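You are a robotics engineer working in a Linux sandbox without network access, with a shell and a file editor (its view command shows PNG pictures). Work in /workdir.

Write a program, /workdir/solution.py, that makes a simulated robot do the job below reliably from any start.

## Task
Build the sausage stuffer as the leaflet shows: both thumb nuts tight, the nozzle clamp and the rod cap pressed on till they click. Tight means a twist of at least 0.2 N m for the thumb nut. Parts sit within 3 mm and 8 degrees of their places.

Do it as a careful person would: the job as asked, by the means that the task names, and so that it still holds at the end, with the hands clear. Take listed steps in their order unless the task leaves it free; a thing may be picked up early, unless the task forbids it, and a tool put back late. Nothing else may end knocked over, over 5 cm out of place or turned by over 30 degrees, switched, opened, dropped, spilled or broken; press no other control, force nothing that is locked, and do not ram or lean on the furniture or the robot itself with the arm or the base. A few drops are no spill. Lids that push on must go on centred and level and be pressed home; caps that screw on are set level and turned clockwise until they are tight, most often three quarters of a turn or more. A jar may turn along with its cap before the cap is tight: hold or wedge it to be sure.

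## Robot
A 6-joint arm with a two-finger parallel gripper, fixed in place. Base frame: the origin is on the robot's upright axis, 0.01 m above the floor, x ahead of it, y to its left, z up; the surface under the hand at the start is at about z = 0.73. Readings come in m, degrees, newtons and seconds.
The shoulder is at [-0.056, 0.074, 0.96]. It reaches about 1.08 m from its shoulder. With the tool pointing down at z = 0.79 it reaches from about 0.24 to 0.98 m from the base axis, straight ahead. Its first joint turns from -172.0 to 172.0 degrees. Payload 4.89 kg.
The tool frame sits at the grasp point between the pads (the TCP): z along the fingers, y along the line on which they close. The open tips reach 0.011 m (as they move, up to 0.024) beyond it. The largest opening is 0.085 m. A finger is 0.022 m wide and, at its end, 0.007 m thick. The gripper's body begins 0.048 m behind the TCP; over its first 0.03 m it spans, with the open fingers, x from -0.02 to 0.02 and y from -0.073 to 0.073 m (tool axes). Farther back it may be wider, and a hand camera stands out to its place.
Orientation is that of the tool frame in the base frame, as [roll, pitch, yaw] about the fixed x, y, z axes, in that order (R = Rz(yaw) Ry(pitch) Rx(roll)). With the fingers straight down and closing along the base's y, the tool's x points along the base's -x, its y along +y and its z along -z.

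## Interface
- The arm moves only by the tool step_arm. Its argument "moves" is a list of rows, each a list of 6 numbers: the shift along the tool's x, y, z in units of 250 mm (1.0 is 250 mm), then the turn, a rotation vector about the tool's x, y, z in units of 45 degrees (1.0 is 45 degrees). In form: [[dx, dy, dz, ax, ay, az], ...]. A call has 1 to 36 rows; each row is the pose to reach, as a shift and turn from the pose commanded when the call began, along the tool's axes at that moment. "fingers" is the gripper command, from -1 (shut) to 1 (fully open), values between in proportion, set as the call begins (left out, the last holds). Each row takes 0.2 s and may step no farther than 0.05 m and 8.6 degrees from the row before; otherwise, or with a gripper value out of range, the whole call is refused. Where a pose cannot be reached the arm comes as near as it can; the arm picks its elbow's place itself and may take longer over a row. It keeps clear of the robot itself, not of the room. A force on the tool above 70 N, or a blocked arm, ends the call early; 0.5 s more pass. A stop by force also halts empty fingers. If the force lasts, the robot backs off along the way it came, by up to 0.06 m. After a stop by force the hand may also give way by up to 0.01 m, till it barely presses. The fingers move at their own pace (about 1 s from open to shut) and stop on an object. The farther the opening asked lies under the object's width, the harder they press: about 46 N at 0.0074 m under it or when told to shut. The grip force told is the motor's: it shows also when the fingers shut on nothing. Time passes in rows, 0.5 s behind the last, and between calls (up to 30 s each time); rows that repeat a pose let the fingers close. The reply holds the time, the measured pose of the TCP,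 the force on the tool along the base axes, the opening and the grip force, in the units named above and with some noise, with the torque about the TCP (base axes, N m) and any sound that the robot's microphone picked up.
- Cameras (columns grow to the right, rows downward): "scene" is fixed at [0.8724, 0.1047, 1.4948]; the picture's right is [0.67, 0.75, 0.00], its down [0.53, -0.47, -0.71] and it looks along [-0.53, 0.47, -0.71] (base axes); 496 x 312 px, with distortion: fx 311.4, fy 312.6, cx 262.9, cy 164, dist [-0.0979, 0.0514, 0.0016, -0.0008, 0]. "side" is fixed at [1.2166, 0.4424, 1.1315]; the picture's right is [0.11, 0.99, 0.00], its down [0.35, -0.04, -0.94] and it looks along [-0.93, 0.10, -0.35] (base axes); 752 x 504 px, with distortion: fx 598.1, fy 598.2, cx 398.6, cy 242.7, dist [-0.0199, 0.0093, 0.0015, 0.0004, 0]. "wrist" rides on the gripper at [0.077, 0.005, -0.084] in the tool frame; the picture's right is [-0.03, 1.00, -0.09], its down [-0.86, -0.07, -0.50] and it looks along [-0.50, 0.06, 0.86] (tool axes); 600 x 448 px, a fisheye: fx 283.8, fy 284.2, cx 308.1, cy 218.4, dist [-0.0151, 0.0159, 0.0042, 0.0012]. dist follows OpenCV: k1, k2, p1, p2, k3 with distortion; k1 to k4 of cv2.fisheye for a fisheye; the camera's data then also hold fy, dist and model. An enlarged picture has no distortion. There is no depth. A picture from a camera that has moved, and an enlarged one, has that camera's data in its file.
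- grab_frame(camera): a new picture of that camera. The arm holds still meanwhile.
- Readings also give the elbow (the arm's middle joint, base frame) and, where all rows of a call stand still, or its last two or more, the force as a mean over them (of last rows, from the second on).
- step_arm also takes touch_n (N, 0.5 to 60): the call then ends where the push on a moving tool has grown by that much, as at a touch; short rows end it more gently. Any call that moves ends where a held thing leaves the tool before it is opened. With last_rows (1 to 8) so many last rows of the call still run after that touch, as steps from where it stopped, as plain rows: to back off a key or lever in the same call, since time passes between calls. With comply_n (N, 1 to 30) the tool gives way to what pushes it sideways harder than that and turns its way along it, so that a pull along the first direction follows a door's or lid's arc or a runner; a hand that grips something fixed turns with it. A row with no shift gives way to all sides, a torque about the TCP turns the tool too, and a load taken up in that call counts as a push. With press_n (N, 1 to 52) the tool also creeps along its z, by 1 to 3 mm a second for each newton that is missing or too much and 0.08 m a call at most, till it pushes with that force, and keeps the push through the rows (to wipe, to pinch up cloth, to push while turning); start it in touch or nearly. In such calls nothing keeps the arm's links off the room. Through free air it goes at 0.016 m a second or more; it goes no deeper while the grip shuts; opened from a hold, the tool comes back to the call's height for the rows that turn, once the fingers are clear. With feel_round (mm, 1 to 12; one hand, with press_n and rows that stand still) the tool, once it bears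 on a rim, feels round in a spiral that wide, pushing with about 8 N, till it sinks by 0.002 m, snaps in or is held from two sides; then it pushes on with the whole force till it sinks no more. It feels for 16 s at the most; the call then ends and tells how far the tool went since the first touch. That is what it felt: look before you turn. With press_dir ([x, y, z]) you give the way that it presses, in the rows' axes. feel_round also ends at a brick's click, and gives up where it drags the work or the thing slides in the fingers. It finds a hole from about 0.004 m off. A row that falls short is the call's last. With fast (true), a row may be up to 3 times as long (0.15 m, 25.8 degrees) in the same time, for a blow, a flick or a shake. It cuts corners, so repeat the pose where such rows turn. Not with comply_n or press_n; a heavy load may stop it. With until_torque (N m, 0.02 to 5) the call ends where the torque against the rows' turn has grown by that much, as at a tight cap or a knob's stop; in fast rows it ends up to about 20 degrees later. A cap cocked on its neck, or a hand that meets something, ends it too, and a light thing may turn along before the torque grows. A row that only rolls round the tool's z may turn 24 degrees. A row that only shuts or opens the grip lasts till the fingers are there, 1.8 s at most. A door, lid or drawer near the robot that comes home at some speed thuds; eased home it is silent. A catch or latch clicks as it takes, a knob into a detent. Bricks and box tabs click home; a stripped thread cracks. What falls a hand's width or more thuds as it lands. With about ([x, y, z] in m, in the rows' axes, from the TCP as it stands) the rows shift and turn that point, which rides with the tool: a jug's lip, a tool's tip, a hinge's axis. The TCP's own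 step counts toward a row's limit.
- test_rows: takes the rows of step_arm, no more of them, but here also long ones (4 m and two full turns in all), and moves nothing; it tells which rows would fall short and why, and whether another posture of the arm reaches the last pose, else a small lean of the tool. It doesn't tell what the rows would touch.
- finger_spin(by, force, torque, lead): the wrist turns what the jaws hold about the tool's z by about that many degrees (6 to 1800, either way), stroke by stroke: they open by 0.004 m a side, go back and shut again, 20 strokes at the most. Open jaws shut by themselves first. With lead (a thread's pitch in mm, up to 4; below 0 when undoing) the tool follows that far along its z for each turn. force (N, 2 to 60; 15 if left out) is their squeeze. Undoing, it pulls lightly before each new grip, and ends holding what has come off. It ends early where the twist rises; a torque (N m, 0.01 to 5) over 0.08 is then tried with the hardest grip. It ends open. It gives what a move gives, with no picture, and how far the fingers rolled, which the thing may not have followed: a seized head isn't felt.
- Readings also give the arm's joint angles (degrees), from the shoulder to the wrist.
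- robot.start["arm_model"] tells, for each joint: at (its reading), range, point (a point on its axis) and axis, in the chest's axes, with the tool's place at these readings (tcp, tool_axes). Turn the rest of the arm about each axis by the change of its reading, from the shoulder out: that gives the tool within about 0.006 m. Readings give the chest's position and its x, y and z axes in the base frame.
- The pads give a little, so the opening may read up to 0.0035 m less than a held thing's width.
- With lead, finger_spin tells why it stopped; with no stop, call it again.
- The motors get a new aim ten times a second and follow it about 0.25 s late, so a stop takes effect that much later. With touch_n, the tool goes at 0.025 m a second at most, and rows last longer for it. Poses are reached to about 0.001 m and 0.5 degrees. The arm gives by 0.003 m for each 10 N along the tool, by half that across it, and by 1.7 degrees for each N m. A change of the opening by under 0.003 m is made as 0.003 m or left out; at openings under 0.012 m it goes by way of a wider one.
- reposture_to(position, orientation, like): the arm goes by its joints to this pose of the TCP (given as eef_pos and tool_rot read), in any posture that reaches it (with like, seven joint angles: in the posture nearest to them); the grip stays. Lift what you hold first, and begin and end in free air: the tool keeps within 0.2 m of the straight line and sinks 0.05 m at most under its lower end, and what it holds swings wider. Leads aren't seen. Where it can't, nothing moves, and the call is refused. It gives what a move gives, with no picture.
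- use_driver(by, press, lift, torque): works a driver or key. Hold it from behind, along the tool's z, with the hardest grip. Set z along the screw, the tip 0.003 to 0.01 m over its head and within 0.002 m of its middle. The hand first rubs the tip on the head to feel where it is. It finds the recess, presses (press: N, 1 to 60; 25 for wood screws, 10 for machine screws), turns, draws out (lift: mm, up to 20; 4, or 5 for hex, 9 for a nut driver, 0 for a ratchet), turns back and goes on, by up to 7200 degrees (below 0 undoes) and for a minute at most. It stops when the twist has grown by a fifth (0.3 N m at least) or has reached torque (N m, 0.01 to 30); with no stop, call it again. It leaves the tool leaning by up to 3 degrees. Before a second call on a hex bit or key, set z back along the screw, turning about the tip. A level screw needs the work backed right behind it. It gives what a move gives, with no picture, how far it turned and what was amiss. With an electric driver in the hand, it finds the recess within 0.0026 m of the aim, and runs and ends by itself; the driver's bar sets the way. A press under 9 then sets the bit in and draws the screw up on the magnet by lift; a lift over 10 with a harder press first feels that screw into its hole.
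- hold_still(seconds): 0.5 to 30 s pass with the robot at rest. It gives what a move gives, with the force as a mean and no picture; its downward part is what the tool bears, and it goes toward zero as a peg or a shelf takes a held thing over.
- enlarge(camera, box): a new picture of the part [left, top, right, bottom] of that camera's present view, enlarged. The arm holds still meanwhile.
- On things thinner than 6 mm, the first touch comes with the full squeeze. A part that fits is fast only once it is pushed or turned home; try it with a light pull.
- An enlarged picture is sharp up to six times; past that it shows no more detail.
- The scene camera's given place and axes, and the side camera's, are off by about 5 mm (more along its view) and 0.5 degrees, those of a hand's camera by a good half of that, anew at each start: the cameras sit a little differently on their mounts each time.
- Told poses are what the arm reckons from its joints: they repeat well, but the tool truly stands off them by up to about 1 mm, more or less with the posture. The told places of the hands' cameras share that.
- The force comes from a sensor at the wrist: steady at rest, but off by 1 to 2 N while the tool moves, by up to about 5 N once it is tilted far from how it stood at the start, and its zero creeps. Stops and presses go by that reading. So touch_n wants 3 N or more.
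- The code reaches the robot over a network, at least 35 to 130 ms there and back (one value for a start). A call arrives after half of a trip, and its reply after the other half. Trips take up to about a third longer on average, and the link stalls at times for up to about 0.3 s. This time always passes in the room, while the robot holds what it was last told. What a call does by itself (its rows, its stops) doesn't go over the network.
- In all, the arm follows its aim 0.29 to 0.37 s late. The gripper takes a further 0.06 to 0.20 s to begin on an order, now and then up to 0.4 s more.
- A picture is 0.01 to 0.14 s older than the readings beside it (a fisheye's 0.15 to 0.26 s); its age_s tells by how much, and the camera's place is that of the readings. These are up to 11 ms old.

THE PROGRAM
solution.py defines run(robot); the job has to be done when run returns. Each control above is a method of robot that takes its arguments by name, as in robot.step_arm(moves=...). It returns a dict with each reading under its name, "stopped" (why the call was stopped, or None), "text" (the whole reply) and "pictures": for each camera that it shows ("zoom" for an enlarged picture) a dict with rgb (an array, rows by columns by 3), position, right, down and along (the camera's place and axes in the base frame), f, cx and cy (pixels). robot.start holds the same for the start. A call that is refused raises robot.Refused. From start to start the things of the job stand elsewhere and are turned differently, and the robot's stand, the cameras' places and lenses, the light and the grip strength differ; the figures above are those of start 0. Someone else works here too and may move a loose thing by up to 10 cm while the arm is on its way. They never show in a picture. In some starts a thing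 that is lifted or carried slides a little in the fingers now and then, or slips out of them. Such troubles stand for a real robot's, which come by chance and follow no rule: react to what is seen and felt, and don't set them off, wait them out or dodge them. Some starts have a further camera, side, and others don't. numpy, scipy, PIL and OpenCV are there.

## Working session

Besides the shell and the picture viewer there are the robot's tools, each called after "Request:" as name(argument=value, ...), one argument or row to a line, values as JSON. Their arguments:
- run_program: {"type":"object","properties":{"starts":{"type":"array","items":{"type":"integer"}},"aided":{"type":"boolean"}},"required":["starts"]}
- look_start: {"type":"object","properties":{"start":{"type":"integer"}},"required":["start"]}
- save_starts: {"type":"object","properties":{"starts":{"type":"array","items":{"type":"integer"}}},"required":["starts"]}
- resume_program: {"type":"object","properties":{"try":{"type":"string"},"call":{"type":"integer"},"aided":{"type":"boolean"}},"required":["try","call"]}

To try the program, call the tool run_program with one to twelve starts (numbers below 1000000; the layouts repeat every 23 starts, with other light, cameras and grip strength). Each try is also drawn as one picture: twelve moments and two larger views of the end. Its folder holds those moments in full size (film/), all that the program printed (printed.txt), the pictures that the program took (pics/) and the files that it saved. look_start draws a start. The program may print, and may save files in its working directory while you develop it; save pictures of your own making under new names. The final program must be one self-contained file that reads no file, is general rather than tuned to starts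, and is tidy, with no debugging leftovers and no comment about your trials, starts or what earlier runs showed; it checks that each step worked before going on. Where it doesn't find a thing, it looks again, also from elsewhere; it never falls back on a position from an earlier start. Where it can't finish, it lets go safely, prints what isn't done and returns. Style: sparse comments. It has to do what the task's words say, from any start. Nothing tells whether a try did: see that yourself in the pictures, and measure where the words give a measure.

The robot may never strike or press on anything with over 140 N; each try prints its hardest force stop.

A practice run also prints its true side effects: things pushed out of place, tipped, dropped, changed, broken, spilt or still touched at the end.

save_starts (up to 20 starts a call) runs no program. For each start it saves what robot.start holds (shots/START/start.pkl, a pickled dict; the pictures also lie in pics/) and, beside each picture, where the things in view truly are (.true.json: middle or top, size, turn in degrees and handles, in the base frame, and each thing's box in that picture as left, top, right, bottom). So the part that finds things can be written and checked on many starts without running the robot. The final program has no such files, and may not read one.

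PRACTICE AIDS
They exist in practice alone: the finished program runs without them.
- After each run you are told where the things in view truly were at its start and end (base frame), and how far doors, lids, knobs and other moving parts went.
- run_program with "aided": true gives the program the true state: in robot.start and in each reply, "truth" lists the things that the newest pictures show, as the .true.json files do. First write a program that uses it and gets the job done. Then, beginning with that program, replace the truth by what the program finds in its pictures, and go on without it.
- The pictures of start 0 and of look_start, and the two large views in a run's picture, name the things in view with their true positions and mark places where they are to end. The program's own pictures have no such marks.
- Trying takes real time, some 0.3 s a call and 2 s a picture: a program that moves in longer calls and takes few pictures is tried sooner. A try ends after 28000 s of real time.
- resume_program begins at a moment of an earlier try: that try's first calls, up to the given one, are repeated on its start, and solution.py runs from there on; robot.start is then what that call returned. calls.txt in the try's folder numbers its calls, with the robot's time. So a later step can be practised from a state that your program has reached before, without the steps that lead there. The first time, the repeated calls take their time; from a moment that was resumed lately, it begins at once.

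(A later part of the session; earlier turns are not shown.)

```bash
cd /workdir && cat src/40_arm.py src/50_plan.py
```

```text
# ---------------------------------------------------------------- the arm

class Trouble(Exception):
    """A step went wrong; it may be tried again."""


class Missing(Exception):
    """The job cannot go on."""


OPEN = 85.0


def tip_depth(opening):
    """How far the fingertips reach beyond the TCP."""
    return np.sqrt(57.5 ** 2 - (opening / 2 - 5.7) ** 2) - 33


def finger_blocks(opening):
    h, tip = opening / 2, tip_depth(opening)
    sizes = [(11, h, h + 7.5, -37.5, 0), (8, h, h + 14, -45, -5), (19.5, h, h + 18, -56, -39),
             (14.5, h, h + 34, -58, -42), (19.5, min(h, 24), min(h + 50, 76), -75, -56),
             (19.5, 20, 66 + h / 4, -110, -75)]
    return [Block((-x, x), (side * y0, side * y1), (tip + z0, tip + z1))
            for x, y0, y1, z0, z1 in sizes for side in (-1, 1)]


PALM = [Block((-19.5, 19.5), (-30, 30), (-95, -48)), Block((-38, 38), (-24, 24), (-150, -90)),
        Block((-24, 24), (-38, 38), (-150, -90)), Block((-58, -37), (-18, 18), (-113, -72)),
        Block((38, 75), (-8, 10), (-122, -95))]


def pointing(yaw, tilt=0.0):
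    """Tool down, camera facing `yaw`, fingers leaning that way by `tilt`."""
    return turn(Z, yaw) @ turn(Y, -tilt) @ np.diag([-1.0, 1, -1])


def line(start, goal, stride=45.0):
    distance, degrees = start.gap(goal)
    count = int(max(distance / stride, degrees / 8)) + 1
    return [start.toward(goal, (k + 1) / count) for k in range(count)]


class Posture:
    """Joint angles and links of the arm for one tool pose."""

    def __init__(self, arm, pose):
        z = pose.axis
        wrist = pose.p - arm.hand_length * z
        v = wrist - arm.origin
        pan = heading(v) - np.degrees(np.arcsin(min(1, arm.side_step / norm(v[:2]))))
        self.ahead, left = turn(Z, pan).T[:2]
        back = unit(np.cross(left, z))
        knuckle = wrist + arm.wrist_length * back
        r, h = (knuckle - arm.origin) @ self.ahead, (knuckle - arm.origin)[2]
        a, b = arm.upper, arm.fore
        bend = np.arccos(np.clip((r * r + h * h - a * a - b * b) / (2 * a * b), -1, 1))
        lean = np.arctan2(r, h) - np.arctan2(b * np.sin(bend), a + b * np.cos(bend))
        self.roll = np.degrees(np.arctan2(-back @ pose.R[:, 1], np.cross(z, back) @ pose.R[:, 1]))
        self.lean, self.bend, flex = np.degrees(lean), np.degrees(bend), angle(z, left)
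        pitch = self.lean + self.bend + np.degrees(np.arctan2(-back[2], -back @ self.ahead))
        self.margin = min(self.lean + 11, self.bend - 16, 148 - self.bend, 65 - abs(flex - 90),
                          170 - abs(self.roll), 220 - pitch)
        elbow = arm.origin + a * (np.sin(lean) * self.ahead + np.cos(lean) * Z)
        self.links = [(wrist + 100 * z, wrist - 15 * z), (wrist - 15 * back, knuckle + 15 * back),
                      (knuckle, knuckle - 145 * left), (knuckle - 127 * left, elbow)]


class Arm:
    def __init__(self, robot):
        self.robot, self.heard = robot, ""
        self.read(robot.start)
        self.aim, self.samples = self.pose, 0
        model = robot.start["arm_model"]
        joints, axes = 1000 * np.array(model["point"]), np.array(model["axis"])
        self.origin = joints[0] + 1000 * np.array(robot.start["chest position"])
        self.upper = norm(np.cross(joints[3] - joints[1], axes[1]))
        self.fore = norm(np.cross(joints[4] - joints[3], axes[1]))
        self.side_step = (joints[5] - joints[0]) @ axes[1]
        self.wrist_length = (joints[5] - joints[6]) @ axes[5]
        self.hand_length = (1000 * np.array(model["tcp"]) - joints[5]) @ axes[6]
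        self.lens = View(robot.start["pictures"]["wrist"])
        self.bracket = self.pose.inv @ self.lens.told
        self.mount, self.white = Pose(), self.lens.white

    def read(self, reply):
        self.reply = reply
        self.pose = Pose(1000 * np.array(reply["eef_pos"]),
                         Rotation.from_euler("xyz", reply["tool_rot"], degrees=True).as_matrix())
        self.width = 1000 * reply["gripper_width"]
        self.heard += str(reply.get("heard", ""))

    @property
    def camera(self):
        return self.bracket @ self.mount

    @property
    def has_clicked(self):
        return "snap" in self.heard or "click" in self.heard

    @cache
    def hand(self, opening):
        """The hand as boxes, the four of the fingertips first."""
        camera = self.bracket @ Block((-15, 15), (-15, 15), (-28, 2)).corners()
        return Shape(finger_blocks(opening) + PALM + [Block(*zip(camera.min(0), camera.max(0)))])

    def rows(self, poses):
        steps = [self.aim.inv @ pose for pose in poses]
        return [[*map(float, s.p / 250), *map(float, turn_vector(s.R) / 45)] for s in steps]

    def step(self, poses, **options):
        """One call of the arm; tells whether it went all the way."""
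        try:
            self.read(self.robot.step_arm(moves=self.rows(poses), **options))
        except self.robot.Refused as refusal:
            raise Trouble(f"a move was refused ({refusal})") from refusal
        whole = not self.reply["stopped"] and "out of reach" not in self.reply["text"]
        self.aim = poses[-1]
        if not whole or "press_n" in options:
            self.aim, self.samples = self.pose, 0
        if "left the tool" in str(self.reply["stopped"]):
            raise Trouble("the part slipped out of the fingers")
        return whole

    def resync(self):
        """At rest in free air, the readings scatter about the pose last commanded."""
        self.samples = min(self.samples + 1, 6) if max(self.aim.gap(self.pose)) < 1.5 else 1
        self.aim = self.aim.toward(self.pose, 1 / self.samples)

    def follow(self, path, rest=0, **options):
        path = path + path[-1:] * rest
        while path:
            count = 1
            while count < min(36, len(path)) and self.aim.gap(path[count])[1] < 100:
                count += 1
            if not self.step(path[:count], **options):
                return False
            path = path[count:]
        return True

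    def go(self, path, rest=0):
        if not self.follow(path, rest):
            raise Trouble("the arm was stopped on its way")
        if rest >= 3:
            self.resync()

    def move(self, goal, stride=30.0, rest=0):
        self.go(line(self.aim, goal, stride), rest)

    def feel(self, goal, stride, force=6.0):
        """Moves straight to a pose unless something is touched first."""
        return self.follow(line(self.aim, goal, stride), touch_n=force)

    def press(self, force, rows=6, **options):
        self.step([self.aim] * rows, press_n=force, press_dir=[*map(float, -self.aim.R[2])], **options)

    def grip(self, opening, rows=3):
        self.step([self.aim] * rows, fingers=float(np.clip(2 * opening / OPEN - 1, -1, 1)))

    def twirl(self, **options):
        """Turns what is between the fingers; tells why that stopped, if it did."""
        self.read(self.robot.finger_spin(**options))
        self.aim, self.samples = self.pose, 0
        return self.reply["stopped"] or ""

    def reachable(self, pose, margin=0):
        """The pose, shifted toward or away from the shoulder if need be; None if that is no help."""
        for _ in range(40):
            posture = Posture(self, pose)
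            if posture.margin >= margin:
                return pose
            pose += posture.ahead * (8 if posture.bend > 60 else -8)
        return None

    def sweep(self, a, b):
        """Poses from a to b on an arc about the first joint, with the last joint kept in range."""
        ends = []
        for pose in (a, b):
            v = pose.p - self.origin
            bearing = heading(v)
            lean = pose.axis @ turn(Z, bearing)
            ends.append(np.array([norm(v[:2]), bearing, v[2], Posture(self, pose).roll, *lean]))
        count = int(max(norm(b.p - a.p) / 22, abs(ends[1][3] - ends[0][3]) / 7, a.gap(b)[1] / 7)) + 1
        for k in range(1, count):
            radius, bearing, height, roll, *lean = ends[0] + k / count * (ends[1] - ends[0])
            R = turn(Z, bearing)
            pose = Pose(self.origin + R @ [radius, 0, height], R @ swing(-Z, unit(lean)) @ pointing(0))
            yield Pose(pose.p, pose.R @ turn(Z, roll - Posture(self, pose).roll))

    def picture(self, centre, radius):
        """An enlarged picture of a ball of space from the hand's camera, or None if out of its view."""
        lens = self.lens
        lens.pose = self.pose @ self.camera
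        sight = unit(centre - lens.pose.p)
        uv = lens.project(centre + radius * spokes(3, 1) @ swing(Z, sight).T)
        lo, hi = np.maximum(uv.min(0), 0).astype(int), np.minimum(uv.max(0), lens.size).astype(int)
        if angle(sight, lens.pose.axis) > 50 or (hi - lo).min() < 12:
            return None
        data = self.robot.enlarge(camera="wrist", box=[*map(int, lo), *map(int, hi)])["pictures"]["zoom"]
        view = View(data, self.mount, self.white)
        view.tool = view.told @ self.bracket.inv
        view.screens = [Body(Shape(finger_blocks(self.width) + PALM[:1]), view.tool)]
        return view


# ---------------------------------------------------------------- grasps and routes

Grasp = namedtuple("Grasp", "tool width cost")
Plan = namedtuple("Plan", "cost grasp part opening goal")
PAD = np.array(list(product(np.arange(-10.5, 11), np.arange(0.25, 37, 0.5))))


def box_gaps(shape, P):
    """The least distance from points to each box of a shape."""
    if not len(P):
        return np.full(len(shape.solids), 99.0)
    lo, hi = (np.array([getattr(s, end) for s in shape.solids], np.float32)[:, :, None] for end in ("lo", "hi"))
    P = P.T.astype(np.float32)
    q = np.maximum(lo - P, P - hi)
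    return (np.sqrt((np.maximum(q, 0) ** 2).sum(1)) + np.minimum(q.max(1), 0)).min(1)


def twins(body, step, flip=False):
    """Poses in which a body looks the same."""
    half = body.shape.middle * body.scale
    flips = [np.eye(3)] + [turn(X, 180)] * (flip and body.shape.two_way)
    return [body.pose @ Pose().turned(turn(Z, yaw) @ R, half)
            for yaw in range(0, 360, step if body.shape.round else 180) for R in flips]


@cache
def grasps(arm, shape, scale, tilt, yaw):
    """Ways to hold a part with the fingers at `tilt` to its axis, the firmest first."""
    R, found = pointing(0, tilt), {}
    cloud = Body(shape, Pose(), scale).cloud()
    pad = PAD[:, :1] * R[:, 0] - PAD[:, 1:] * R[:, 2]
    grips = [grip for grip in shape.grips if grip.yaw == yaw]
    for grip, bite, span in product(grips, (30, 22, 45, 16, 12, 9.5, 7.5, 6, 4.5, 3.5, 2.2), (37, 16, 8)):
        low, high, width, x, y = scale * np.array(grip[:5])
        z = high - bite - pad[:, 2].min() if abs(tilt) <= 90 else low + bite - pad[:, 2].max()
        touching = pad[(pad[:, 2] + z > low) & (pad[:, 2] + z < high) & (PAD[:, 1] < span)]
        if len(touching) < min(70, 6 * (high - low)) + 10:
            continue
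        for side in {y, -y}:
            tool = Pose(R=turn(Z, yaw)) @ Pose([x - touching[:, 0].mean(), side, z] - tip_depth(width) * R[:, 2], R)
            gaps = box_gaps(arm.hand(round(width + 0.6)), tool.inv @ cloud)
            if gaps[:8].min() > -0.7 and gaps[8:].min() > min(2, gaps[:8].min()) - 0.01 and gaps[10:].min() > 4:
                cost = 60 / np.sqrt(min(len(touching), 800)) + abs(x) / 15 + 0.3 * (bite > 30) + (width > 50)
                found.setdefault(tuple(np.round(tool.p / 0.9)), Grasp(tool, width, cost))
    return sorted(found.values(), key=lambda grasp: grasp.cost)


class Room:
    """What the arm has to keep clear of."""

    def __init__(self, arm, scene, *without):
        self.arm, self.scene, self.keep_out = arm, scene, scene.keep_out
        clouds = [body.cloud() for body in scene.bodies(*without) + [scene.sticks]]
        P = np.concatenate(clouds + [scene.base.world(P) for P in BOARD.rims(4)])
        self.points = P[P[:, 2].argsort()]
        self.tree = cKDTree(self.points)

    def near(self, body, margin):
        """Obstacle points about a body, in its own frame."""
        lowest = body.world(body.shape.corners)[:, 2].min() - margin
        P = body.local(self.points[np.searchsorted(self.points[:, 2], lowest):])
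        for k in range(3):
            P = P[np.abs(P[:, k] - body.shape.middle[k]) < body.shape.size[k] / 2 + margin]
        return P

    def gaps(self, pose, opening):
        """Free space about the fingertips, and about the rest of the hand."""
        hand = Body(self.arm.hand(round(opening)), pose)
        corners = pose @ hand.shape.corners
        gaps = np.minimum(corners[:, 2] - self.scene.ground(corners), self.keep_out.distance(corners))
        gaps = gaps.reshape(-1, 8).min(1)
        if gaps.min() > 0:
            gaps = np.minimum(gaps, box_gaps(hand.shape, self.near(hand, 20)))
        return gaps[:4].min(), gaps[4:].min()

    def link_gap(self, posture):
        P = np.concatenate([np.linspace(a, b, 6) for a, b in posture.links])
        return min(self.tree.query(P, distance_upper_bound=100)[0].min(), self.keep_out.distance(P).min(),
                   (P[:, 2] - self.scene.ground(P)).min()) - 52

    def load_gap(self, body):
        P, near = body.rims(8.0), self.near(body, 30)
        return min((P[:, 2] - self.scene.ground(P)).min(), self.keep_out.distance(P).min(),
                   body.distance(body.world(near)).min() if len(near) else 99)

    def strain(self, pose):
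        """What speaks against a pose as far as the arm goes; infinite if it cannot be taken."""
        lean = angle(pose.axis, -Z)
        if lean > 72:
            return np.inf
        posture = Posture(self.arm, pose)
        margin = min(posture.margin, Posture(self.arm, pose + 60 * Z).margin)
        if margin < 0 or self.link_gap(posture) < 5:
            return np.inf
        return (lean / 40) ** 2 + 2 * ramp(margin, 15, 0) + abs(posture.roll) / 400

    def crowding(self, pose, openings, rise):
        """What speaks against bringing the hand straight down to a pose; infinite if it does not fit."""
        cost = 0
        for opening, height in [(w, 0) for w in openings] + [(openings[0], h) for h in np.arange(15, rise, 20)]:
            tips, rest = self.gaps(pose + height * Z, opening)
            if tips < 0.3 or rest < 3.5:
                return np.inf
            cost = max(cost, 2.5 * ramp(tips, 3, 0.3) ** 2 + 3 * ramp(rest, 14, 3.5) ** 2)
        return cost

    def best_pose(self, poses, grasp, slacks, rise, limit=np.inf):
        """The cheapest (cost, part pose, opening) of ranked poses."""
        best = (np.inf, None, None)
        for (strain, pose), (extra, slack) in product(poses, enumerate(slacks)):
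            if strain + extra < min(best[0] - 0.2, limit):
                opening = min(OPEN, grasp.width + slack)
                cost = strain + extra + self.crowding(pose @ grasp.tool, (opening, grasp.width), rise)
                best = min(best, (cost, pose, opening), key=lambda found: found[0])
        return best

    def ranked(self, poses, grasp, rise):
        strains = [(self.strain(pose @ grasp.tool), pose) for pose in poses]
        return sorted((pair for pair in strains if pair[0] < np.inf
                       and Posture(self.arm, pair[1] @ grasp.tool + rise * Z).margin >= 0), key=lambda pair: pair[0])

    def plan(self, part, goals, rise, avoid=()):
        """The best way to take a part and lower it to one of the goal poses, or None."""
        best = Plan(np.inf, *[None] * 4)
        picks, lift = twins(part, 15), max(40, self.scene.rise(part))
        overhung = norm((part.middle - self.scene.base.pose.p)[:2]) < 190

        def least(way):
            z = pointing(way[1], way[0])[:, 2]
            return sum(min(angle(pose.R @ z, -Z) for pose in poses) ** 2 for poses in (picks, goals)) / 1600

        for way in sorted(product(range(-150, 151, 10), {grip.yaw for grip in part.shape.grips}), key=least):
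            options = grasps(self.arm, part.shape, part.scale, *way) if least(way) < min(6.5, best.cost - 2) else []
            if not options:
                continue
            starts = sorted(((strain + 3 * sum((pose @ options[0].tool).gap(old)[1] < 35 for old in avoid), pose)
                             for strain, pose in self.ranked(picks, options[0], lift)), key=lambda pair: pair[0])
            ends = self.ranked(goals, options[0], rise) if starts else []
            for grasp in options if ends else ():
                spare = best.cost - 0.2 - grasp.cost
                if starts[0][0] + ends[0][0] > spare:
                    break
                placing, goal, _ = self.best_pose(ends, grasp, [7], 0, spare - starts[0][0])
                if starts[0][0] + placing < spare:
                    picking, pose, opening = self.best_pose(starts, grasp, [16, 8], 200 if overhung else 40, spare - placing)
                    if picking + placing < spare:
                        best = Plan(grasp.cost + picking + placing, grasp, part.moved(pose), opening, goal)
        return best if best.grasp else None

    def poke(self, point, tilts):
        """The best tool pose that sets the shut fingertips on a point, or None."""
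        turned = [(pointing(yaw, tilt), [11 * np.sign(tilt), 0, tip_depth(0)])
                  for yaw, tilt in product(range(0, 360, 15), tilts)]
        bare = Grasp(Pose(), 0, 0)
        poses = self.ranked([Pose(point - R @ tip, R) for R, tip in turned], bare, 130)
        return self.best_pose(poses, bare, [0], 0)[1]

    def free_spots(self, radius):
        """Places on the board with room for a part, the roomiest and handiest first."""
        base = self.scene.base
        cells = grid(340, 10)
        cells = base.world(cells[BOARD.distance(cells - Z) < 0])
        tall = self.points[self.points[:, 2] > base.pose.p[2] + 25]
        low, high = (cKDTree(P[:, :2]).query(cells[:, :2])[0] for P in (self.points, tall))
        reach = norm((cells - self.arm.origin)[:, :2], axis=1)
        scores = (10 * np.minimum(low - radius, 6) + np.minimum(low - radius, 25) + 0.5 * np.minimum(high, 130)
                  + 0.5 * np.minimum(self.keep_out.distance(cells), 130) - 0.5 * np.maximum(abs(reach - 680), 100))
        for _ in range(4):
            spot = cells[scores.argmax()]
            scores[norm(cells - spot, axis=1) < 60] = -np.inf
            yield spot

    def is_clear(self, pose, load, margin):
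        return (min(self.gaps(pose, self.arm.width)) > margin and self.link_gap(Posture(self.arm, pose)) > 0
                and (load is None or self.load_gap(load.moved(pose @ load.pose)) > margin))

    def column(self, pose, height, load):
        """Poses straight up from one, bent only where the reach ends; None if that way is not free."""
        poses = []
        for z in np.linspace(0, height - pose.p[2], int((height - pose.p[2]) / 40) + 2)[1:]:
            poses.append(self.arm.reachable(pose + z * Z))
            if poses[-1] is None or (norm((poses[-1].p - pose.p)[:2]) > 1 and not self.is_clear(poses[-1], load, 5)):
                return None
        return poses

    def route(self, goal, load=None):
        """Up, across and down to a pose, no higher than it takes; `load` is the held part in the tool's frame."""
        start = self.arm.aim
        for height in np.arange(max(start.p[2], goal.p[2]), self.scene.base.pose.p[2] + 520, 25):
            up, down = self.column(start, height, load), self.column(goal, height, load)
            if not up or not down:
                continue
            across = []
            for pose in chain([up[-1]], map(self.arm.reachable, self.arm.sweep(up[-1], down[-1])), [down[-1]]):
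                if pose is None or not self.is_clear(pose, load, 18):
                    break
                across.append(pose)
            else:
                return rows_along([start] + up) + rows_along(across[:1] * 2) + rows_along(across) \
                    + rows_along(across[-1:] * 2) * 2 + rows_along(down[::-1] + [goal])
        raise Trouble("there is no free way for the arm")


def rows_along(poses):
    """As few rows as follow a chain of poses."""
    lengths = np.cumsum([0] + [max(np.divide(a.gap(b), (42, 7.5))) + 1e-6 for a, b in zip(poses, poses[1:])])
    marks = np.interp(np.linspace(0, lengths[-1], int(lengths[-1]) + 2)[1:-1], lengths, np.arange(len(poses)))
    return [poses[int(m)].toward(poses[int(m) + 1], m % 1) for m in marks] + poses[-1:]
```

```bash
cd /workdir && sed -n 1,275p src/60_build.py
```

```text
# ---------------------------------------------------------------- looking

class Lookout:
    """Carries the hand's camera about and keeps the scene up to date."""

    def __init__(self, robot):
        self.robot, self.arm = robot, Arm(robot)
        self.scene = self.load = None

    def travel(self, goal, rest=0):
        self.arm.go(Room(self.arm, self.scene).route(goal, self.load), rest)

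    def vantage(self, target, yaw, tilt, distance, side=0):
        R = pointing(yaw, tilt)
        return Pose(target - R @ (distance * turn(X, side) @ turn(Y, -15) @ Z + self.arm.camera.p), R)

    def stand(self, poses):
        """Goes to the first of the poses that is free and in reach, if there is one."""
        room = Room(self.arm, self.scene)
        for pose in poses:
            if (pose and Posture(self.arm, pose).margin >= 2 and room.is_clear(pose, None, 20)
                    and min(room.gaps(pose, OPEN)) > 15):
                self.travel(pose, rest=5)
                return True
        return False

    def red_spots(self):
        """Places where the fixed cameras see the most red, as the base is."""
        cells = grid(1100, 10) + (self.arm.origin[2] - 205) * Z
        red = 0
        for name in {"scene", "side"} & set(self.robot.start["pictures"]):
            view = View(self.robot.start["pictures"][name])
            uv = view.project(cells).reshape(221, 221, 2)
            r, g, b = np.moveaxis(view.sample(uv), -1, 0)
            red = red + cv2.blur(ramp((r - np.maximum(g, b)) / (r + 15), 0.35, 0.75) * view.inside(uv), (15, 15))
        red = (red - cv2.blur(red, (35, 35))).ravel() * (np.abs(norm(cells[:, :2], axis=1) - 680) < 330)
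        for _ in range(5):
            spot = cells[red.argmax()]
            red[norm(cells - spot, axis=1) < 170] = -1
            yield spot

    def find_base(self):
        arm, shifts = self.arm, grid(90, 5)
        for spot in self.red_spots():
            goal = arm.reachable(self.vantage(spot, heading(spot - arm.origin), 0, 400))
            start = arm.aim + max(goal.p[2] - arm.aim.p[2], 0) * Z
            arm.go(rows_along([arm.aim, start]) + rows_along([start, *arm.sweep(start, goal), goal]), rest=5)
            view = arm.picture(spot, 200)
            turned = [Body(BASE, Pose(spot - 12 * Z, turn(Z, yaw)), 0.955) for yaw in range(0, 360, 5)]
            scores = np.array([scan(body, [view], shifts, 5) for body in turned])
            yaw, shift = np.unravel_index(scores.argmax(), scores.shape)
            base = fit(turned[yaw] + shifts[shift], [view], (8, 6, 4, 3, 2, 1, 1), tilt=0)
            if support(base, [view]) > 0.45:
                self.scene = Scene(base)
                return view
        raise Trouble("the base was not found")

    def circle(self):
        """Pictures of the base from all round."""
        arm, base = self.arm, self.scene.base
        target = base.world([0, -20, 50])
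        bearing, views = heading(target - arm.origin), []
        for yaw, tilt, distance in ((-100, 0, 330), (-30, 25, 300), (20, 15, 500), (60, 30, 310), (110, 20, 420),
                                    (150, 0, 310)):
            if self.stand(arm.reachable(self.vantage(target, bearing + yaw, tilt, distance + more)) for more in (0, 50)):
                views += [arm.picture(target, 145), arm.picture(base.world([0, -35, 50]), 62)]
        return [view for view in views if view]

    def calibrate(self, first):
        """Finds the base's pose and size, and the camera's true seat."""
        arm, views = self.arm, [first] + self.circle()
        base, arm.mount = fit(self.scene.base, views, np.repeat((8, 6, 4, 3, 2, 1.2, 0.8, 0.6, 0.5), 2), tilt=0.1,
                              grow=0.03, mount=arm.mount)
        if support(base, views) < 0.45:
            raise Trouble("the base could not be measured")
        self.scene = Scene(base)
        arm.white = self.scene.white(views)

    def survey(self, turned):
        """Pictures of the whole work place from several stands."""
        arm, base = self.arm, self.scene.base
        patches = base.world(list(product((-350, -130, 90, 310, 500), (-150, 70), [10])))
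        views = []
        for target in base.world([(-300, -140, 0), (-360, 150, 0), (-200, 50, 0), (-90, -130, 0), (100, -150, 0),
                                  (200, 20, 0), (330, -20, 0), (310, -160, 0)]):
            yaw = heading(target - arm.origin) + turned
            poses = [self.vantage(target, yaw, tilt, 420) for tilt in (0, -15, 15, 30)]
            if self.stand(poses + [arm.reachable(poses[0], 3)]):
                eye = arm.pose @ arm.camera
                views += [arm.picture(patch, 165) for patch in patches
                          if angle(patch - eye.p, -Z) < 48 and norm(patch - target) < 225]
        return [view for view in views if view]

    def take_stock(self):
        """Finds the loose parts anew; if some are lacking, from other sides and on the stuffer itself too."""
        scene = self.scene
        centre = scene.base.world([0, -40, 0])
        for effort, turned in enumerate((0, 70, -70, 130)):
            views = self.survey(turned) + (self.circle() if effort else [])
            old, scene.loose, scores = scene.loose, [], {}
            for part in old:
                score, seen = scene.refine(part, views, scene.bodies(), (2, 1, 0.7, 0.5))
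                scene.loose += [seen] * int(score > 0.45)
            areas = [(620, [0], 3 + effort), (180, range(0, 170, 7), 2 + effort)]
            for (radius, levels, depth), shape in product(areas[:1 + effort], SHAPES.values()):
                if scene.lacking(shape):
                    scores |= scene.search(shape, scene.lacking(shape), views, scene.tiles(centre, radius), levels, depth=depth)
            for part in [part for part, score in scores.items() if score < 0.5]:
                self.inspect(part)
            if not any(map(scene.lacking, SHAPES.values())):
                return

    def close_up(self, body, margin=10.0):
        return self.arm.picture(body.middle, body.extent + margin)

    def another_look(self, body, views, margin=14.0):
        """Adds a close-up from a new direction in which little hides the body."""
        arm, others, options = self.arm, self.scene.bodies(body), []
        facing_now = heading(arm.aim.R[:, 1]) - 90
        P = body.rims(body.shape.extent / 2)
        for yaw, tilt, side in product((0, 50, -50, 100, -100, 180), (-15, 5, 35), (-20, 20)):
            poses = [self.vantage(body.middle, facing_now + yaw, tilt, body.extent + far, side) for far in (200, 270, 350)]
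            eye = poses[0] @ arm.camera.p
            if all(angle(eye - body.middle, view.pose.p - body.middle) > 28 for view in views):
                hidden = np.any([other.hides(P + 2 * unit(eye - P), eye) for other in others], axis=0).mean()
                options += [(6 * hidden + abs(yaw) / 100 + abs(tilt + 5) / 60 + 0.6 * k, pose) for k, pose in enumerate(poses)]
        if self.stand(pose for _, pose in sorted(options, key=lambda pair: pair[0])):
            return [view for view in views + [self.close_up(body, margin)] if view]
        return views

    def inspect(self, part):
        """Measures a loose part from close by; None if it is not there."""
        scene = self.scene
        views = self.another_look(part, self.another_look(part, []))
        scene.loose.remove(part)
        others = scene.bodies()
        score, seen = scene.refine(part, views, others)
        if score < 0.55:
            scene.search(part.shape, 1, views, [part.middle], least=score)
            seen = scene.loose.pop() if len(scene.bodies()) > len(others) else seen
        if support(seen, views, others) < (0.3 if part.shape.limp else 0.45):
            scene.doubted.append(part)
            return None
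        seen += np.clip(-scene.hover(seen, others), 0, 1.5) * Z
        scene.loose.append(seen)
        return seen

    def find(self, goal):
        """A loose part of the kind that belongs at a goal."""
        for attempt in range(4):
            if attempt:
                self.take_stock()
            parts = [part for part in self.scene.loose if part.shape is goal.shape]
            if attempt and not parts:
                break
            part = parts and self.inspect(min(parts, key=lambda part: norm(part.middle - goal.middle)))
            if part:
                return part
        raise Missing("a part is nowhere to be seen")

    def base_offset(self, *screens):
        """By how much the base seems shifted from the arm's present posture."""
        base, others = self.scene.base, self.scene.bodies(self.scene.base) + list(screens)
        views = [view for view in [self.arm.picture(base.world([0, -20, 50]), 125)] if view]
        seen = fit(base, views, (2.5, 2, 1.5, 1, 0.7, 0.5), others, shift=1, tilt=0, yaw=0)
        return np.clip(seen.middle - base.middle, -2, 2) * (support(seen, views, others) > 0.4)

    def look_over(self, goal, gate):
        """The part as it is seen at or above its place; None if it is not there."""
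        others = self.scene.bodies()
        views = [view for view in [self.close_up(goal + 3 * Z)] if view]
        for more in (True, True, True, False):
            guesses = []
            for height in np.arange(0, gate + 4, 2.5):
                guesses.append(fit(goal + height * Z, views, (2, 1.5, 1, 1, 0.7, 0.5), others, shift=1, tilt=3, yaw=2))
                if support(guesses[-1], views, others) > 0.55 and is_centred(guesses[-1], goal):
                    return guesses[-1]
            if more:
                views = self.another_look(goal, views, min(gate, 30) + 5)
        seen = max((fit(guess, views, others=others, shift=2, tilt=6) for guess in guesses),
                   key=lambda body: merit(body, views, others))
        return seen if support(seen, views, others) > 0.4 else None


def is_centred(body, goal):
    return norm((body.middle - goal.middle)[:2]) < 2.6 and angle(body.pose.axis, goal.pose.axis) < 5


def is_seated(body, goal):
    return is_centred(body, goal) and abs((body.middle - goal.middle)[2]) < 2.2


def upright(body, goal):
    """The pose nearest to a body's own in which it looks as it does at the goal."""
    return Pose(goal.p, swing(body.pose.axis, goal.axis) @ body.pose.R) if body.shape.round else goal


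# ---------------------------------------------------------------- the job

class Builder(Lookout):
    def __init__(self, robot):
        super().__init__(robot)
        self.failed_grips, self.is_tight, self.adrift = [], False, False

    @property
    def held(self):
        return self.load.moved(self.arm.pose @ self.load.pose)

    def height(self, goal):
        return self.held.pose.p[2] - goal.p[2]

    def take(self, part, plan):
        arm, scene = self.arm, self.scene
        tool = plan.part.pose @ plan.grasp.tool
        depth = min(part.top - (tool @ arm.hand(round(plan.opening)).corners)[:, 2].min(), 60) + 12
        above = tool + depth * unit(Z - tool.R[2, 1] * tool.R[:, 1])
        arm.grip(plan.opening, 1)
        self.travel(above, rest=5)
        views, others = [view for view in [self.close_up(part)] if view], scene.bodies(part)
        seen = fit(part, views, (2, 1.5, 1, 0.7, 0.5), others, shift=(1, 1, 0.05), tilt=0, yaw=0)
        self.failed_grips.append(tool)
        if any(view.sees(part.rims(), others).mean() > 0.3 for view in views):
            if support(seen, views, others) < 0.25:
                raise Trouble("the part is no longer where it was")
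            tool += np.clip(seen.middle - part.middle, -1.5, 1.5)
        if not arm.feel(tool, 5) and not arm.feel(tool, 2) and arm.pose.gap(tool)[0] > 1.5:
            raise Trouble("the hand touched something on its way down")
        arm.grip(plan.grasp.width - part.shape.squeeze, 4)
        if abs(arm.width - plan.grasp.width + 0.7) > 3 or arm.width < 1.5:
            arm.grip(max(plan.opening, arm.width + 4))
            raise Trouble("the fingers missed the part")
        scene.loose.remove(part)
        self.adrift = True
        self.load = part.moved(arm.pose.inv @ tool @ plan.grasp.tool.inv)
        lifted = arm.aim + 20 * Z
        if not arm.feel(lifted, 5, 15) and not arm.feel(lifted, 3, 15):
            self.let_go(20)
            raise Trouble("the part does not come up")
        self.failed_grips.pop()

    def see_load(self):
        """Measures how the part sits in the fingers."""
        arm, held = self.arm, self.held
        if arm.width < 1.5:
            raise Trouble("the part slipped out of the fingers")
        view, others = self.close_up(held, 14), self.scene.bodies()
        if held.shape.limp or not view:
            return
        pads, y = arm.pose @ [0, 0, tip_depth(arm.width) - 8], arm.pose.R[:, 1]
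        best = (-1, None)
        for roll, slide in product((0, 7, -7, 15, -15, 25, -25), (0, 3, 6, 10, 15, -4, -8)):
            guess = held.moved(held.pose.turned(turn(y, roll), pads)) + -slide * Z
            seen = fit(guess, [view], (3, 2, 1.5, 1, 1, 0.7, 0.5, 0.4), others, shift=1, tilt=3, yaw=1)
            score = support(seen, [view], others) - 0.002 * (abs(roll) + abs(slide))
            best = max(best, (score, seen), key=lambda pair: pair[0])
            if best[0] > 0.62:
                break
        if best[0] < 0.35:
            raise Trouble("the part is not seen well in the hand")
        self.load = best[1].moved(view.tool.inv @ best[1].pose)

    def bring(self, goal, goals, rise, drop):
        """Carries the held part to above a goal pose, or to another if the hand no longer fits there."""
        arm, room = self.arm, Room(self.arm, self.scene)
        for _ in range(3):
            self.travel((goal + rise * Z) @ self.load.pose.inv, rest=5)
            self.see_load()
            goal, grasp = upright(self.held, goal), Grasp(self.load.pose.inv, arm.width, 0)
            tips, rest = room.gaps(goal @ grasp.tool + drop * Z, arm.width + 6)
            if tips > -1.2 and rest > 1 and room.strain(goal @ grasp.tool) < np.inf:
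                arm.move(goal @ grasp.tool + rise * Z, 8)
                return goal
            ends = room.ranked([pose + (drop + 1) * Z for pose in goals], grasp, rise)
```

```bash
cd /workdir && sed -n 275,540p src/60_build.py; cat x_dev.py x_try.py
```

```text
            ends = room.ranked([pose + (drop + 1) * Z for pose in goals], grasp, rise)
            goal = room.best_pose(ends, grasp, [6], 0)[1]
            if goal is None:
                break
            goal += -(drop + 1) * Z
        raise Trouble("the part sits badly in the fingers")

    def line_up(self, goal, height):
        """Brings the held part to a height straight above its goal."""
        arm = self.arm
        for _ in range(3):
            arm.feel(upright(self.held, goal + height * Z) @ self.load.pose.inv, 5)
            arm.move(arm.aim, rest=3)
            self.see_load()
            tool = upright(self.held, goal + height * Z) @ self.load.pose.inv
            if max(tool.gap(arm.aim)) < 1.5:
                break
        arm.feel(tool, 3)

    def sink(self, goal, gate, drop, force):
        """Lowers the held part until it touches; tells whether it has come down far enough."""
        arm = self.arm
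        for _ in range(6):
            before = self.height(goal)
            for height, stride in ((gate - 3, 2), (min(gate - 3, drop + 4), 5), (-3.5, 2)):
                if height < self.height(goal) - 1 and not arm.feel(arm.aim + (height - self.height(goal)) * Z, stride, force):
                    break
            if self.height(goal) < min(drop + 3.2, gate + 1):
                return True
            if self.height(goal) > before - 1.5:
                break
        return False

    def insert(self, goal, gate, drop, firm):
        """Lowers the held part into its place; where it catches, feels round or tries a little to the side."""
        arm = self.arm
        for x, y in ((0, 0), (0, -1.1), (0, 1.1), (1.1, 0), (-1.1, 0), (0, -2.2), (0, 2.2)):
            self.line_up(goal + self.scene.base.pose.R @ [x, y, 0], max(gate, drop) + 5)
            for spiral in (3, 4, 0) if firm else (0,):
                if self.sink(goal, gate, drop, 7 if firm else 4.5):
                    return
                if spiral:
                    arm.press(10, feel_round=spiral)
                    arm.press(2)
        raise Trouble("the part does not go in")

    def let_go(self, rise=30):
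        arm = self.arm
        self.load = None
        arm.grip(arm.width + 8)
        arm.move(arm.aim + 10 * Z, 5)
        arm.move(arm.reachable(arm.aim + rise * Z) or arm.aim, 25, rest=5)

    def resting_poses(self, part, spot, tilt):
        """Poses in which a part touches the board at a spot, with its axis at `tilt` from upright."""
        poses = []
        for yaw in range(0, 1 if part.shape.round and tilt % 180 == 0 else 360, 45):
            body = part.moved(Pose(R=turn(Z, yaw) @ turn(X, tilt)))
            poses += twins(body + (spot - [*body.middle[:2], body.foot]), 15 if tilt % 180 == 0 else 90, True)
        return poses

    def set_down(self, pose):
        arm = self.arm
        self.travel((pose + 25 * Z) @ self.load.pose.inv, rest=3)
        arm.feel(arm.aim + -30 * Z, 3, 4)
        self.scene.loose.append(self.load.moved(pose))
        self.adrift = False
        self.let_go()

    def restage(self, part):
        """Sets a part down where it is easier to take, as nearly as it is to be fitted; tells whether it could."""
        room = Room(self.arm, self.scene, part)
        wanted = next(angle(step.place.axis, Z) for step in STEPS if SHAPES[step.name] is part.shape)
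        tilts = (0, 60 if part.size[2] < part.size[1] / 3 else 90, 180)
        for tilt in sorted(tilts, key=lambda tilt: abs(tilt - wanted)):
            better = abs(tilt - wanted) < abs(angle(part.pose.axis, Z) - wanted) - 20
            for spot in room.free_spots(part.extent if tilt % 180 else part.size[0] / 2):
                if better or norm((spot - part.middle)[:2]) > 30:
                    plan = room.plan(part, self.resting_poses(part, spot + 2 * Z, tilt), 30, avoid=self.failed_grips)
                    if plan:
                        self.take(part, plan)
                        self.set_down(self.bring(plan.goal, [plan.goal], 30, 3))
                        return True
        return False

    def make_way(self, part, goal, planner):
        """Moves what hinders a plan: another part, else the part itself, else one that hems it in."""
        others = [other for other in self.scene.loose if other is not part]

        def nearness(*bodies):
            return lambda other: min(norm((other.middle - body.middle)[:2]) for body in bodies) - other.top

        near = sorted(others, key=nearness(part, goal))[:5]
        hinders = (other for k, other in enumerate(near) if planner(part, *near[:k + 1]))
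        for other in chain(islice(hinders, 1), [part], sorted(others, key=nearness(part))[:2]):
            if other in self.scene.loose:
                seen = part if other is part else self.inspect(other)
                if not seen:
                    return self.take_stock()
                if self.restage(seen):
                    return None
        raise Trouble("there is no way to take the part")

    def free_hand(self):
        """Lifts the hand clear, and sets down what it still holds."""
        arm = self.arm
        if arm.width < 1.5 or arm.reply["grasp_force"] < 5 or "left the tool" in str(arm.reply["stopped"]):
            self.load = None
        arm.feel(arm.reachable(arm.aim + 30 * Z) or arm.aim, 5, 25)
        arm.move(arm.aim, rest=4)
        if self.load:
            room, grasp = Room(arm, self.scene), Grasp(self.load.pose.inv, arm.width, 0)
            for lift, tilt, spot in product((2, 12), (0, 90, 180), list(room.free_spots(self.load.size[0] / 2))):
                poses = self.resting_poses(self.load, spot + lift * Z, tilt)
                pose = room.best_pose(room.ranked(poses, grasp, 30), grasp, [8], 0)[1]
                if pose:
                    return self.set_down(pose)

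    def place(self, step, goal):
        """Takes a part and sets it on its place."""
        arm, scene = self.arm, self.scene
        gate, drop, rise = step.gate * scene.scale, step.drop * scene.scale, scene.rise(goal) + 24
        goals = twins(goal, 15, True)

        def planner(part, *gone):
            return Room(arm, scene, part, *gone).plan(part, [pose + drop * Z for pose in goals], rise, self.failed_grips)

        for _ in range(4):
            part = self.find(goal)
            plan = planner(part)
            if plan:
                break
            self.make_way(part, goal, planner)
        else:
            raise Trouble("there is no way to bring the part to its place")
        self.take(part, plan)
        arm.heard, self.is_tight = "", False
        pose = self.bring(plan.goal + -drop * Z, goals, rise, drop)
        pose += self.base_offset(self.held)
        if rise > gate + 45:
            self.line_up(pose, rise - 19)
        self.insert(pose, gate, drop, step.firm)
        self.let_go()

    def touch_down(self, point, height, tilts):
        """Lowers the shut fingertips onto a point from a height above it; tells whether they touched."""
        arm = self.arm
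        tool = Room(arm, self.scene).poke(point + 2 * Z, tilts)
        if not tool:
            return False
        self.travel(tool + (height + 60) * Z)
        arm.grip(0)
        arm.move(tool + height * Z, 20, rest=3)
        return not arm.feel(tool + -5 * Z, 2)

    def press_home(self, part):
        """Presses on a part harder and harder until its catch is heard."""
        arm = self.arm
        if self.touch_down(part.world(part.shape.size[2] * Z), 8, [0]):
            for force in (12, 25, 38, 52, 52):
                if not arm.has_clicked:
                    arm.press(force, 8)
            if not arm.has_clicked:
                arm.step([arm.aim + -3 * Z] * 3)
            arm.press(2)
        arm.move(arm.aim + 45 * Z, 10)
        arm.grip(50, 5)

    def tamp(self, goal, gate):
        """Pats a rubber ring down all round."""
        arm, (bore, height) = self.arm, goal.shape.solids[0].plain[-1]
        for yaw in range(0, 360, 45):
            self.touch_down(goal.world(turn(Z, yaw) @ [bore + 8, 0, height]), gate + 5, (0, 30, -30, 50, -50))
            arm.move(arm.aim + 20 * Z, 10, rest=5)

    def screw(self, nut, goal):
        """Turns a nut that sits on its thread until it is tight; one that jams on its way is undone again."""
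        arm, room, width = self.arm, Room(self.arm, self.scene), nut.size[0]
        grasp = Grasp(Pose((nut.size[2] - 9 + tip_depth(width)) * Z, pointing(0)), width, 0)
        poses = room.ranked(twins(nut.moved(Pose(nut.middle - nut.size[2] / 2 * Z)), 15), grasp, 40)
        if not poses:
            raise Trouble("the nut is out of reach")
        tool = poses[0][1] @ grasp.tool
        arm.grip(width + 12, 1)
        self.travel(tool + 20 * Z, rest=3)
        arm.move(tool, 5, rest=3)
        for _ in range(6):
            why = arm.twirl(by=1800, force=15, torque=TIGHT, lead=PITCH)
            if why:
                break
        is_down = (nut.middle - goal.middle)[2] - (tool.p - arm.pose.p)[2] < 3.5
        self.is_tight = is_down and "torque asked" in why
        if not is_down:
            arm.twirl(by=-900, force=15, torque=2 * TIGHT, lead=-PITCH)
        self.let_go()

    def finish(self, step, goal, laid):
        """Checks a part that has left the hand and makes it fast; tells whether the step is done."""
        for look in range(3):
            seen = self.look_over(goal, step.gate)
            is_fast = {"click": self.arm.has_clicked, "screw": self.is_tight}.get(step.action, True)
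            if seen and is_seated(seen, goal) and is_fast:
                return True
            engaged = look < 2 and seen and is_centred(seen, goal)
            if engaged and step.action == "click":
                self.press_home(seen)
            elif engaged and step.action == "screw":
                self.screw(seen, goal)
            elif look == 0 and laid and step.action == "tamp":
                self.tamp(goal, step.gate)
            else:
                break
        if seen:
            self.scene.loose.append(seen)
        else:
            self.take_stock()
        return False

    def fit_part(self, step):
        goal = self.scene.goal(step)
        self.failed_grips = []
        for attempt in range(12):
            try:
                if attempt:
                    self.free_hand()
                laid = not self.adrift
                if laid:
                    self.place(step, goal)
                done = self.finish(step, goal, laid)
                self.adrift = False
                if done:
                    return self.scene.fitted.append(goal)
            except Trouble as trouble:
                print(f"{step.name}: {trouble}; trying again")
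        raise Missing(f"the {step.name} could not be fitted")

    def build(self):
        self.calibrate(self.find_base())
        self.take_stock()
        for step in STEPS:
            self.fit_part(step)

    def withdraw(self):
        """Sets down what is still held, and takes the open hand clear of the work."""
        arm = self.arm
        try:
            self.free_hand()
            arm.feel(arm.reachable(arm.aim + max(self.scene.base.top + 130 - arm.aim.p[2], 0) * Z) or arm.aim, 20, 25)
        except Trouble as trouble:
            print(f"Withdrawing: {trouble}")
        arm.grip(OPEN)


def run(robot):
    builder = Builder(robot)
    try:
        builder.build()
        print("The sausage stuffer is built.")
    except (Trouble, Missing) as reason:
        done = len(builder.scene.fitted) if builder.scene else 0
        print(f"Stopped: {reason}. Not fitted: {', '.join(step.name for step in STEPS[done:])}.")
    if builder.scene:
        builder.withdraw()


import pickle, sys, time, re, traceback
np.set_printoptions(precision=2, suppress=True, linewidth=200)
T0 = time.time(); LOGN = [0]; PICN = [0]
def nameof(b): return next((n for n, s in SHAPES.items() if s is b.shape), 'base')
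def overlay(view, bodies, others=()):
    im = (255 * (view.rgb[..., ::-1] / 255.) ** .7).astype('uint8')
    for b in bodies:
        P, T, rim = b.outline(view.pose.p, 7 * view.grain(b.middle)); s = view.sees(P, others)
        for u, r in zip(view.project(P[s]), rim[s]):
            cv2.circle(im, (int(u[0] * 16), int(u[1] * 16)), 12, (255, 255, 0) if r else (0, 255, 0), -1, cv2.LINE_AA, 4)
    return im
class Spy:
    def __init__(s, r): s.r = r; s.start = r.start; s.Refused = r.Refused
    def __getattr__(s, n):
        f = getattr(s.r, n)
        def g(**k):
            o = f(**k); LOGN[0] += 1
            if n in ('enlarge', 'test_rows', 'grab_frame'):
                for p in o.get('pictures', {}).values(): p['n'] = LOGN[0]; p['k'] = PICN[0]; PICN[0] += n == 'enlarge'
                return o
            extra = {a: b for a, b in o.items() if a not in ('clock', 'eef_pos', 'tool_rot', 'contact_force', 'wrist_torque', 'gripper_width', 'grasp_force', 'joint angles', 'elbow', 'chest position', 'chest axes', 'text', 'pictures', 'mean force', 'truth') and b is not None and 'joints allow' not in a and 'stopped in' not in a and 'stops so far' not in a}
            opts = {a: (round(b, 2) if isinstance(b, float) else b) for a, b in k.items() if a not in ('moves', 'press_dir')}
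            print(f"  #{LOGN[0]} t{o['clock']:.0f} {n if n != 'step_arm' else len(k['moves'])} {opts or ''} p{np.round(1000 * np.array(o['eef_pos']), 1)} F{np.round(o.get('mean force', o['contact_force']), 1)} T{np.round(o['wrist_torque'], 2)} w{1000 * o['gripper_width']:.1f} g{o['grasp_force']:.0f} {re.sub('the force on the tool changed by as much.*?got', 'TOUCH', str(extra)) if extra else ''}")
            return o
        return g
PICS = []
_picture = Arm.picture
def picture(self, *a):
    v = _picture(self, *a)
    if v: PICS.append(v); del PICS[:-6]
    return v
Arm.picture = picture
def note(who, body, b, n0, others, R=np.eye(3)):
    views = [v for v in PICS if v.data['n'] > n0]; ok = b is not None; b = b or body
    print(f"SEE {who} {nameof(b)} {'' if ok else 'FAILED'}{[v.data['n'] for v in views]} at {b.middle.round(1)} d{((b.middle - body.middle) @ R).round(1)} rot{(turn_vector(b.pose.R @ body.pose.R.T) @ R).round(1)} tilt {angle(b.pose.axis, Z):.1f} sup {support(b, views, others):.2f} tint {tint(b, views, others):.2f}")
    with open('fits.pkl', 'ab') as f: pickle.dump(dict(n=LOGN[0], who=who, body=pack(body), result=pack(b), others=[pack(o) for o in others], meta=[meta(v) for v in views]), f)
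    for v in views: cv2.imwrite(f"o{v.data['n']:04d}_{who}_{nameof(b).replace(' ', '')}.jpg", overlay(v, [b], others))
def meta(v): return dict(k=v.data['k'], mount=((v.told.inv @ v.pose).p, (v.told.inv @ v.pose).R), white=v.white, tool=(v.tool.p, v.tool.R), w=2 * v.screens[0].shape.solids[1].lo[1])
def wrap(cls, name):
    def deco(f):
        old = getattr(cls, name); setattr(cls, name, lambda self, *a, **k: f(old, self, *a, **k))
    return deco
@wrap(Lookout, 'inspect')
def _(old, self, part):
    n = LOGN[0]; r = old(self, part); note('inspect', part, r, n, self.scene.bodies(r)); return r
@wrap(Lookout, 'look_over')
def _(old, self, goal, *a, **k):
    n = LOGN[0]; r = old(self, goal, *a, **k); note('over', goal, r, n, self.scene.bodies(goal)); return r
@wrap(Builder, 'see_load')
def _(old, self, *a, **k):
    n, h, r = LOGN[0], self.held, None
    try: out = old(self, *a, **k); r = self.held; return out
    finally: note('load', h, r, n, self.scene.bodies(), self.arm.pose.R)
@wrap(Builder, 'sink')
def _(old, self, goal, *a, **k):
    r = old(self, goal, *a, **k); print(f'SINK {r} h {self.height(goal):.1f}'); return r
@wrap(Scene, 'search')
def _(old, self, shape, count, views, tiles, *a, **k):
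    t = time.time(); known = self.bodies(); r = old(self, shape, count, views, tiles, *a, **k); dummy = Body(shape, Pose(), self.scale)
    print('SEARCH', nameof(dummy), count, len(views), len(tiles), [(round(float(v), 2), self.base.local(b.middle).round().tolist(), round(angle(b.pose.axis, Z))) for b, v in r.items()], f'{time.time() - t:.0f}s')
    with open('fits.pkl', 'ab') as f: pickle.dump(dict(n=LOGN[0], who='search', body=pack(dummy), result=pack(next(iter(r), dummy)), others=[pack(o) for o in known], meta=[meta(v) for v in views]), f)
    return r
_plan = Room.plan
def plan(self, part, *a, **k):
    t = time.time(); p = _plan(self, part, *a, **k)
    if p: print(f'PLAN {nameof(part)} c{p.cost:.1f} g{p.grasp.cost:.1f} tilt {np.degrees(np.arctan2(p.grasp.tool.axis[0], -p.grasp.tool.axis[2])):.0f} tip {p.grasp.tool @ [0, 0, tip_depth(p.grasp.width)]} w {p.grasp.width:.1f} op {p.opening - p.grasp.width:.0f} {time.time() - t:.1f}s')
    else: print('PLAN none', nameof(part), f'{time.time() - t:.1f}s')
    return p
Room.plan = plan
def pack(b): return (nameof(b), b.pose.p.tolist(), b.pose.R.tolist(), float(b.scale))
def unpack(t): return Body(SHAPES.get(t[0], BASE), Pose(t[1], np.array(t[2])), t[3])
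def state(B):
    a = B.arm
    return dict(n=LOGN[0], base=pack(B.scene.base), loose=[pack(b) for b in B.scene.loose], fitted=[pack(b) for b in B.scene.fitted], mount=(a.mount.p.tolist(), a.mount.R.tolist()), white=np.array(a.white).tolist(), aim=(a.aim.p.tolist(), a.aim.R.tolist()))

def restore(B, S):
    B.scene = Scene(unpack(S['base'])); B.scene.loose = [unpack(t) for t in S['loose']]; B.scene.fitted = [unpack(t) for t in S['fitted']]
    B.arm.mount = Pose(S['mount'][0], np.array(S['mount'][1])); B.arm.white = np.array(S['white']); LOGN[0] = S['n']
STATE = None

_run = run
@wrap(Builder, 'fit_part')
def _(old, B, step):
    k = len(B.scene.fitted); print('STEP', k, step.name, f'real {time.time() - T0:.0f}'); pickle.dump(state(B), open(f'state{k}.pkl', 'wb')); old(B, step)
@wrap(Lookout, 'base_offset')
def _(old, self, *a):
    r = old(self, *a); print('INFO offset', r @ self.scene.base.pose.R); return r
@wrap(Lookout, 'survey')
def _(old, self, *a):
    if time.time() - T0 > 6000: raise Missing('dev time limit')
    return old(self, *a)
def run(robot):
    sys.stdout = open("log.txt", "w", buffering=1)
    try: _run(Spy(robot)); print('INFO real', round(time.time() - T0))
    except Exception: print(traceback.format_exc())
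```

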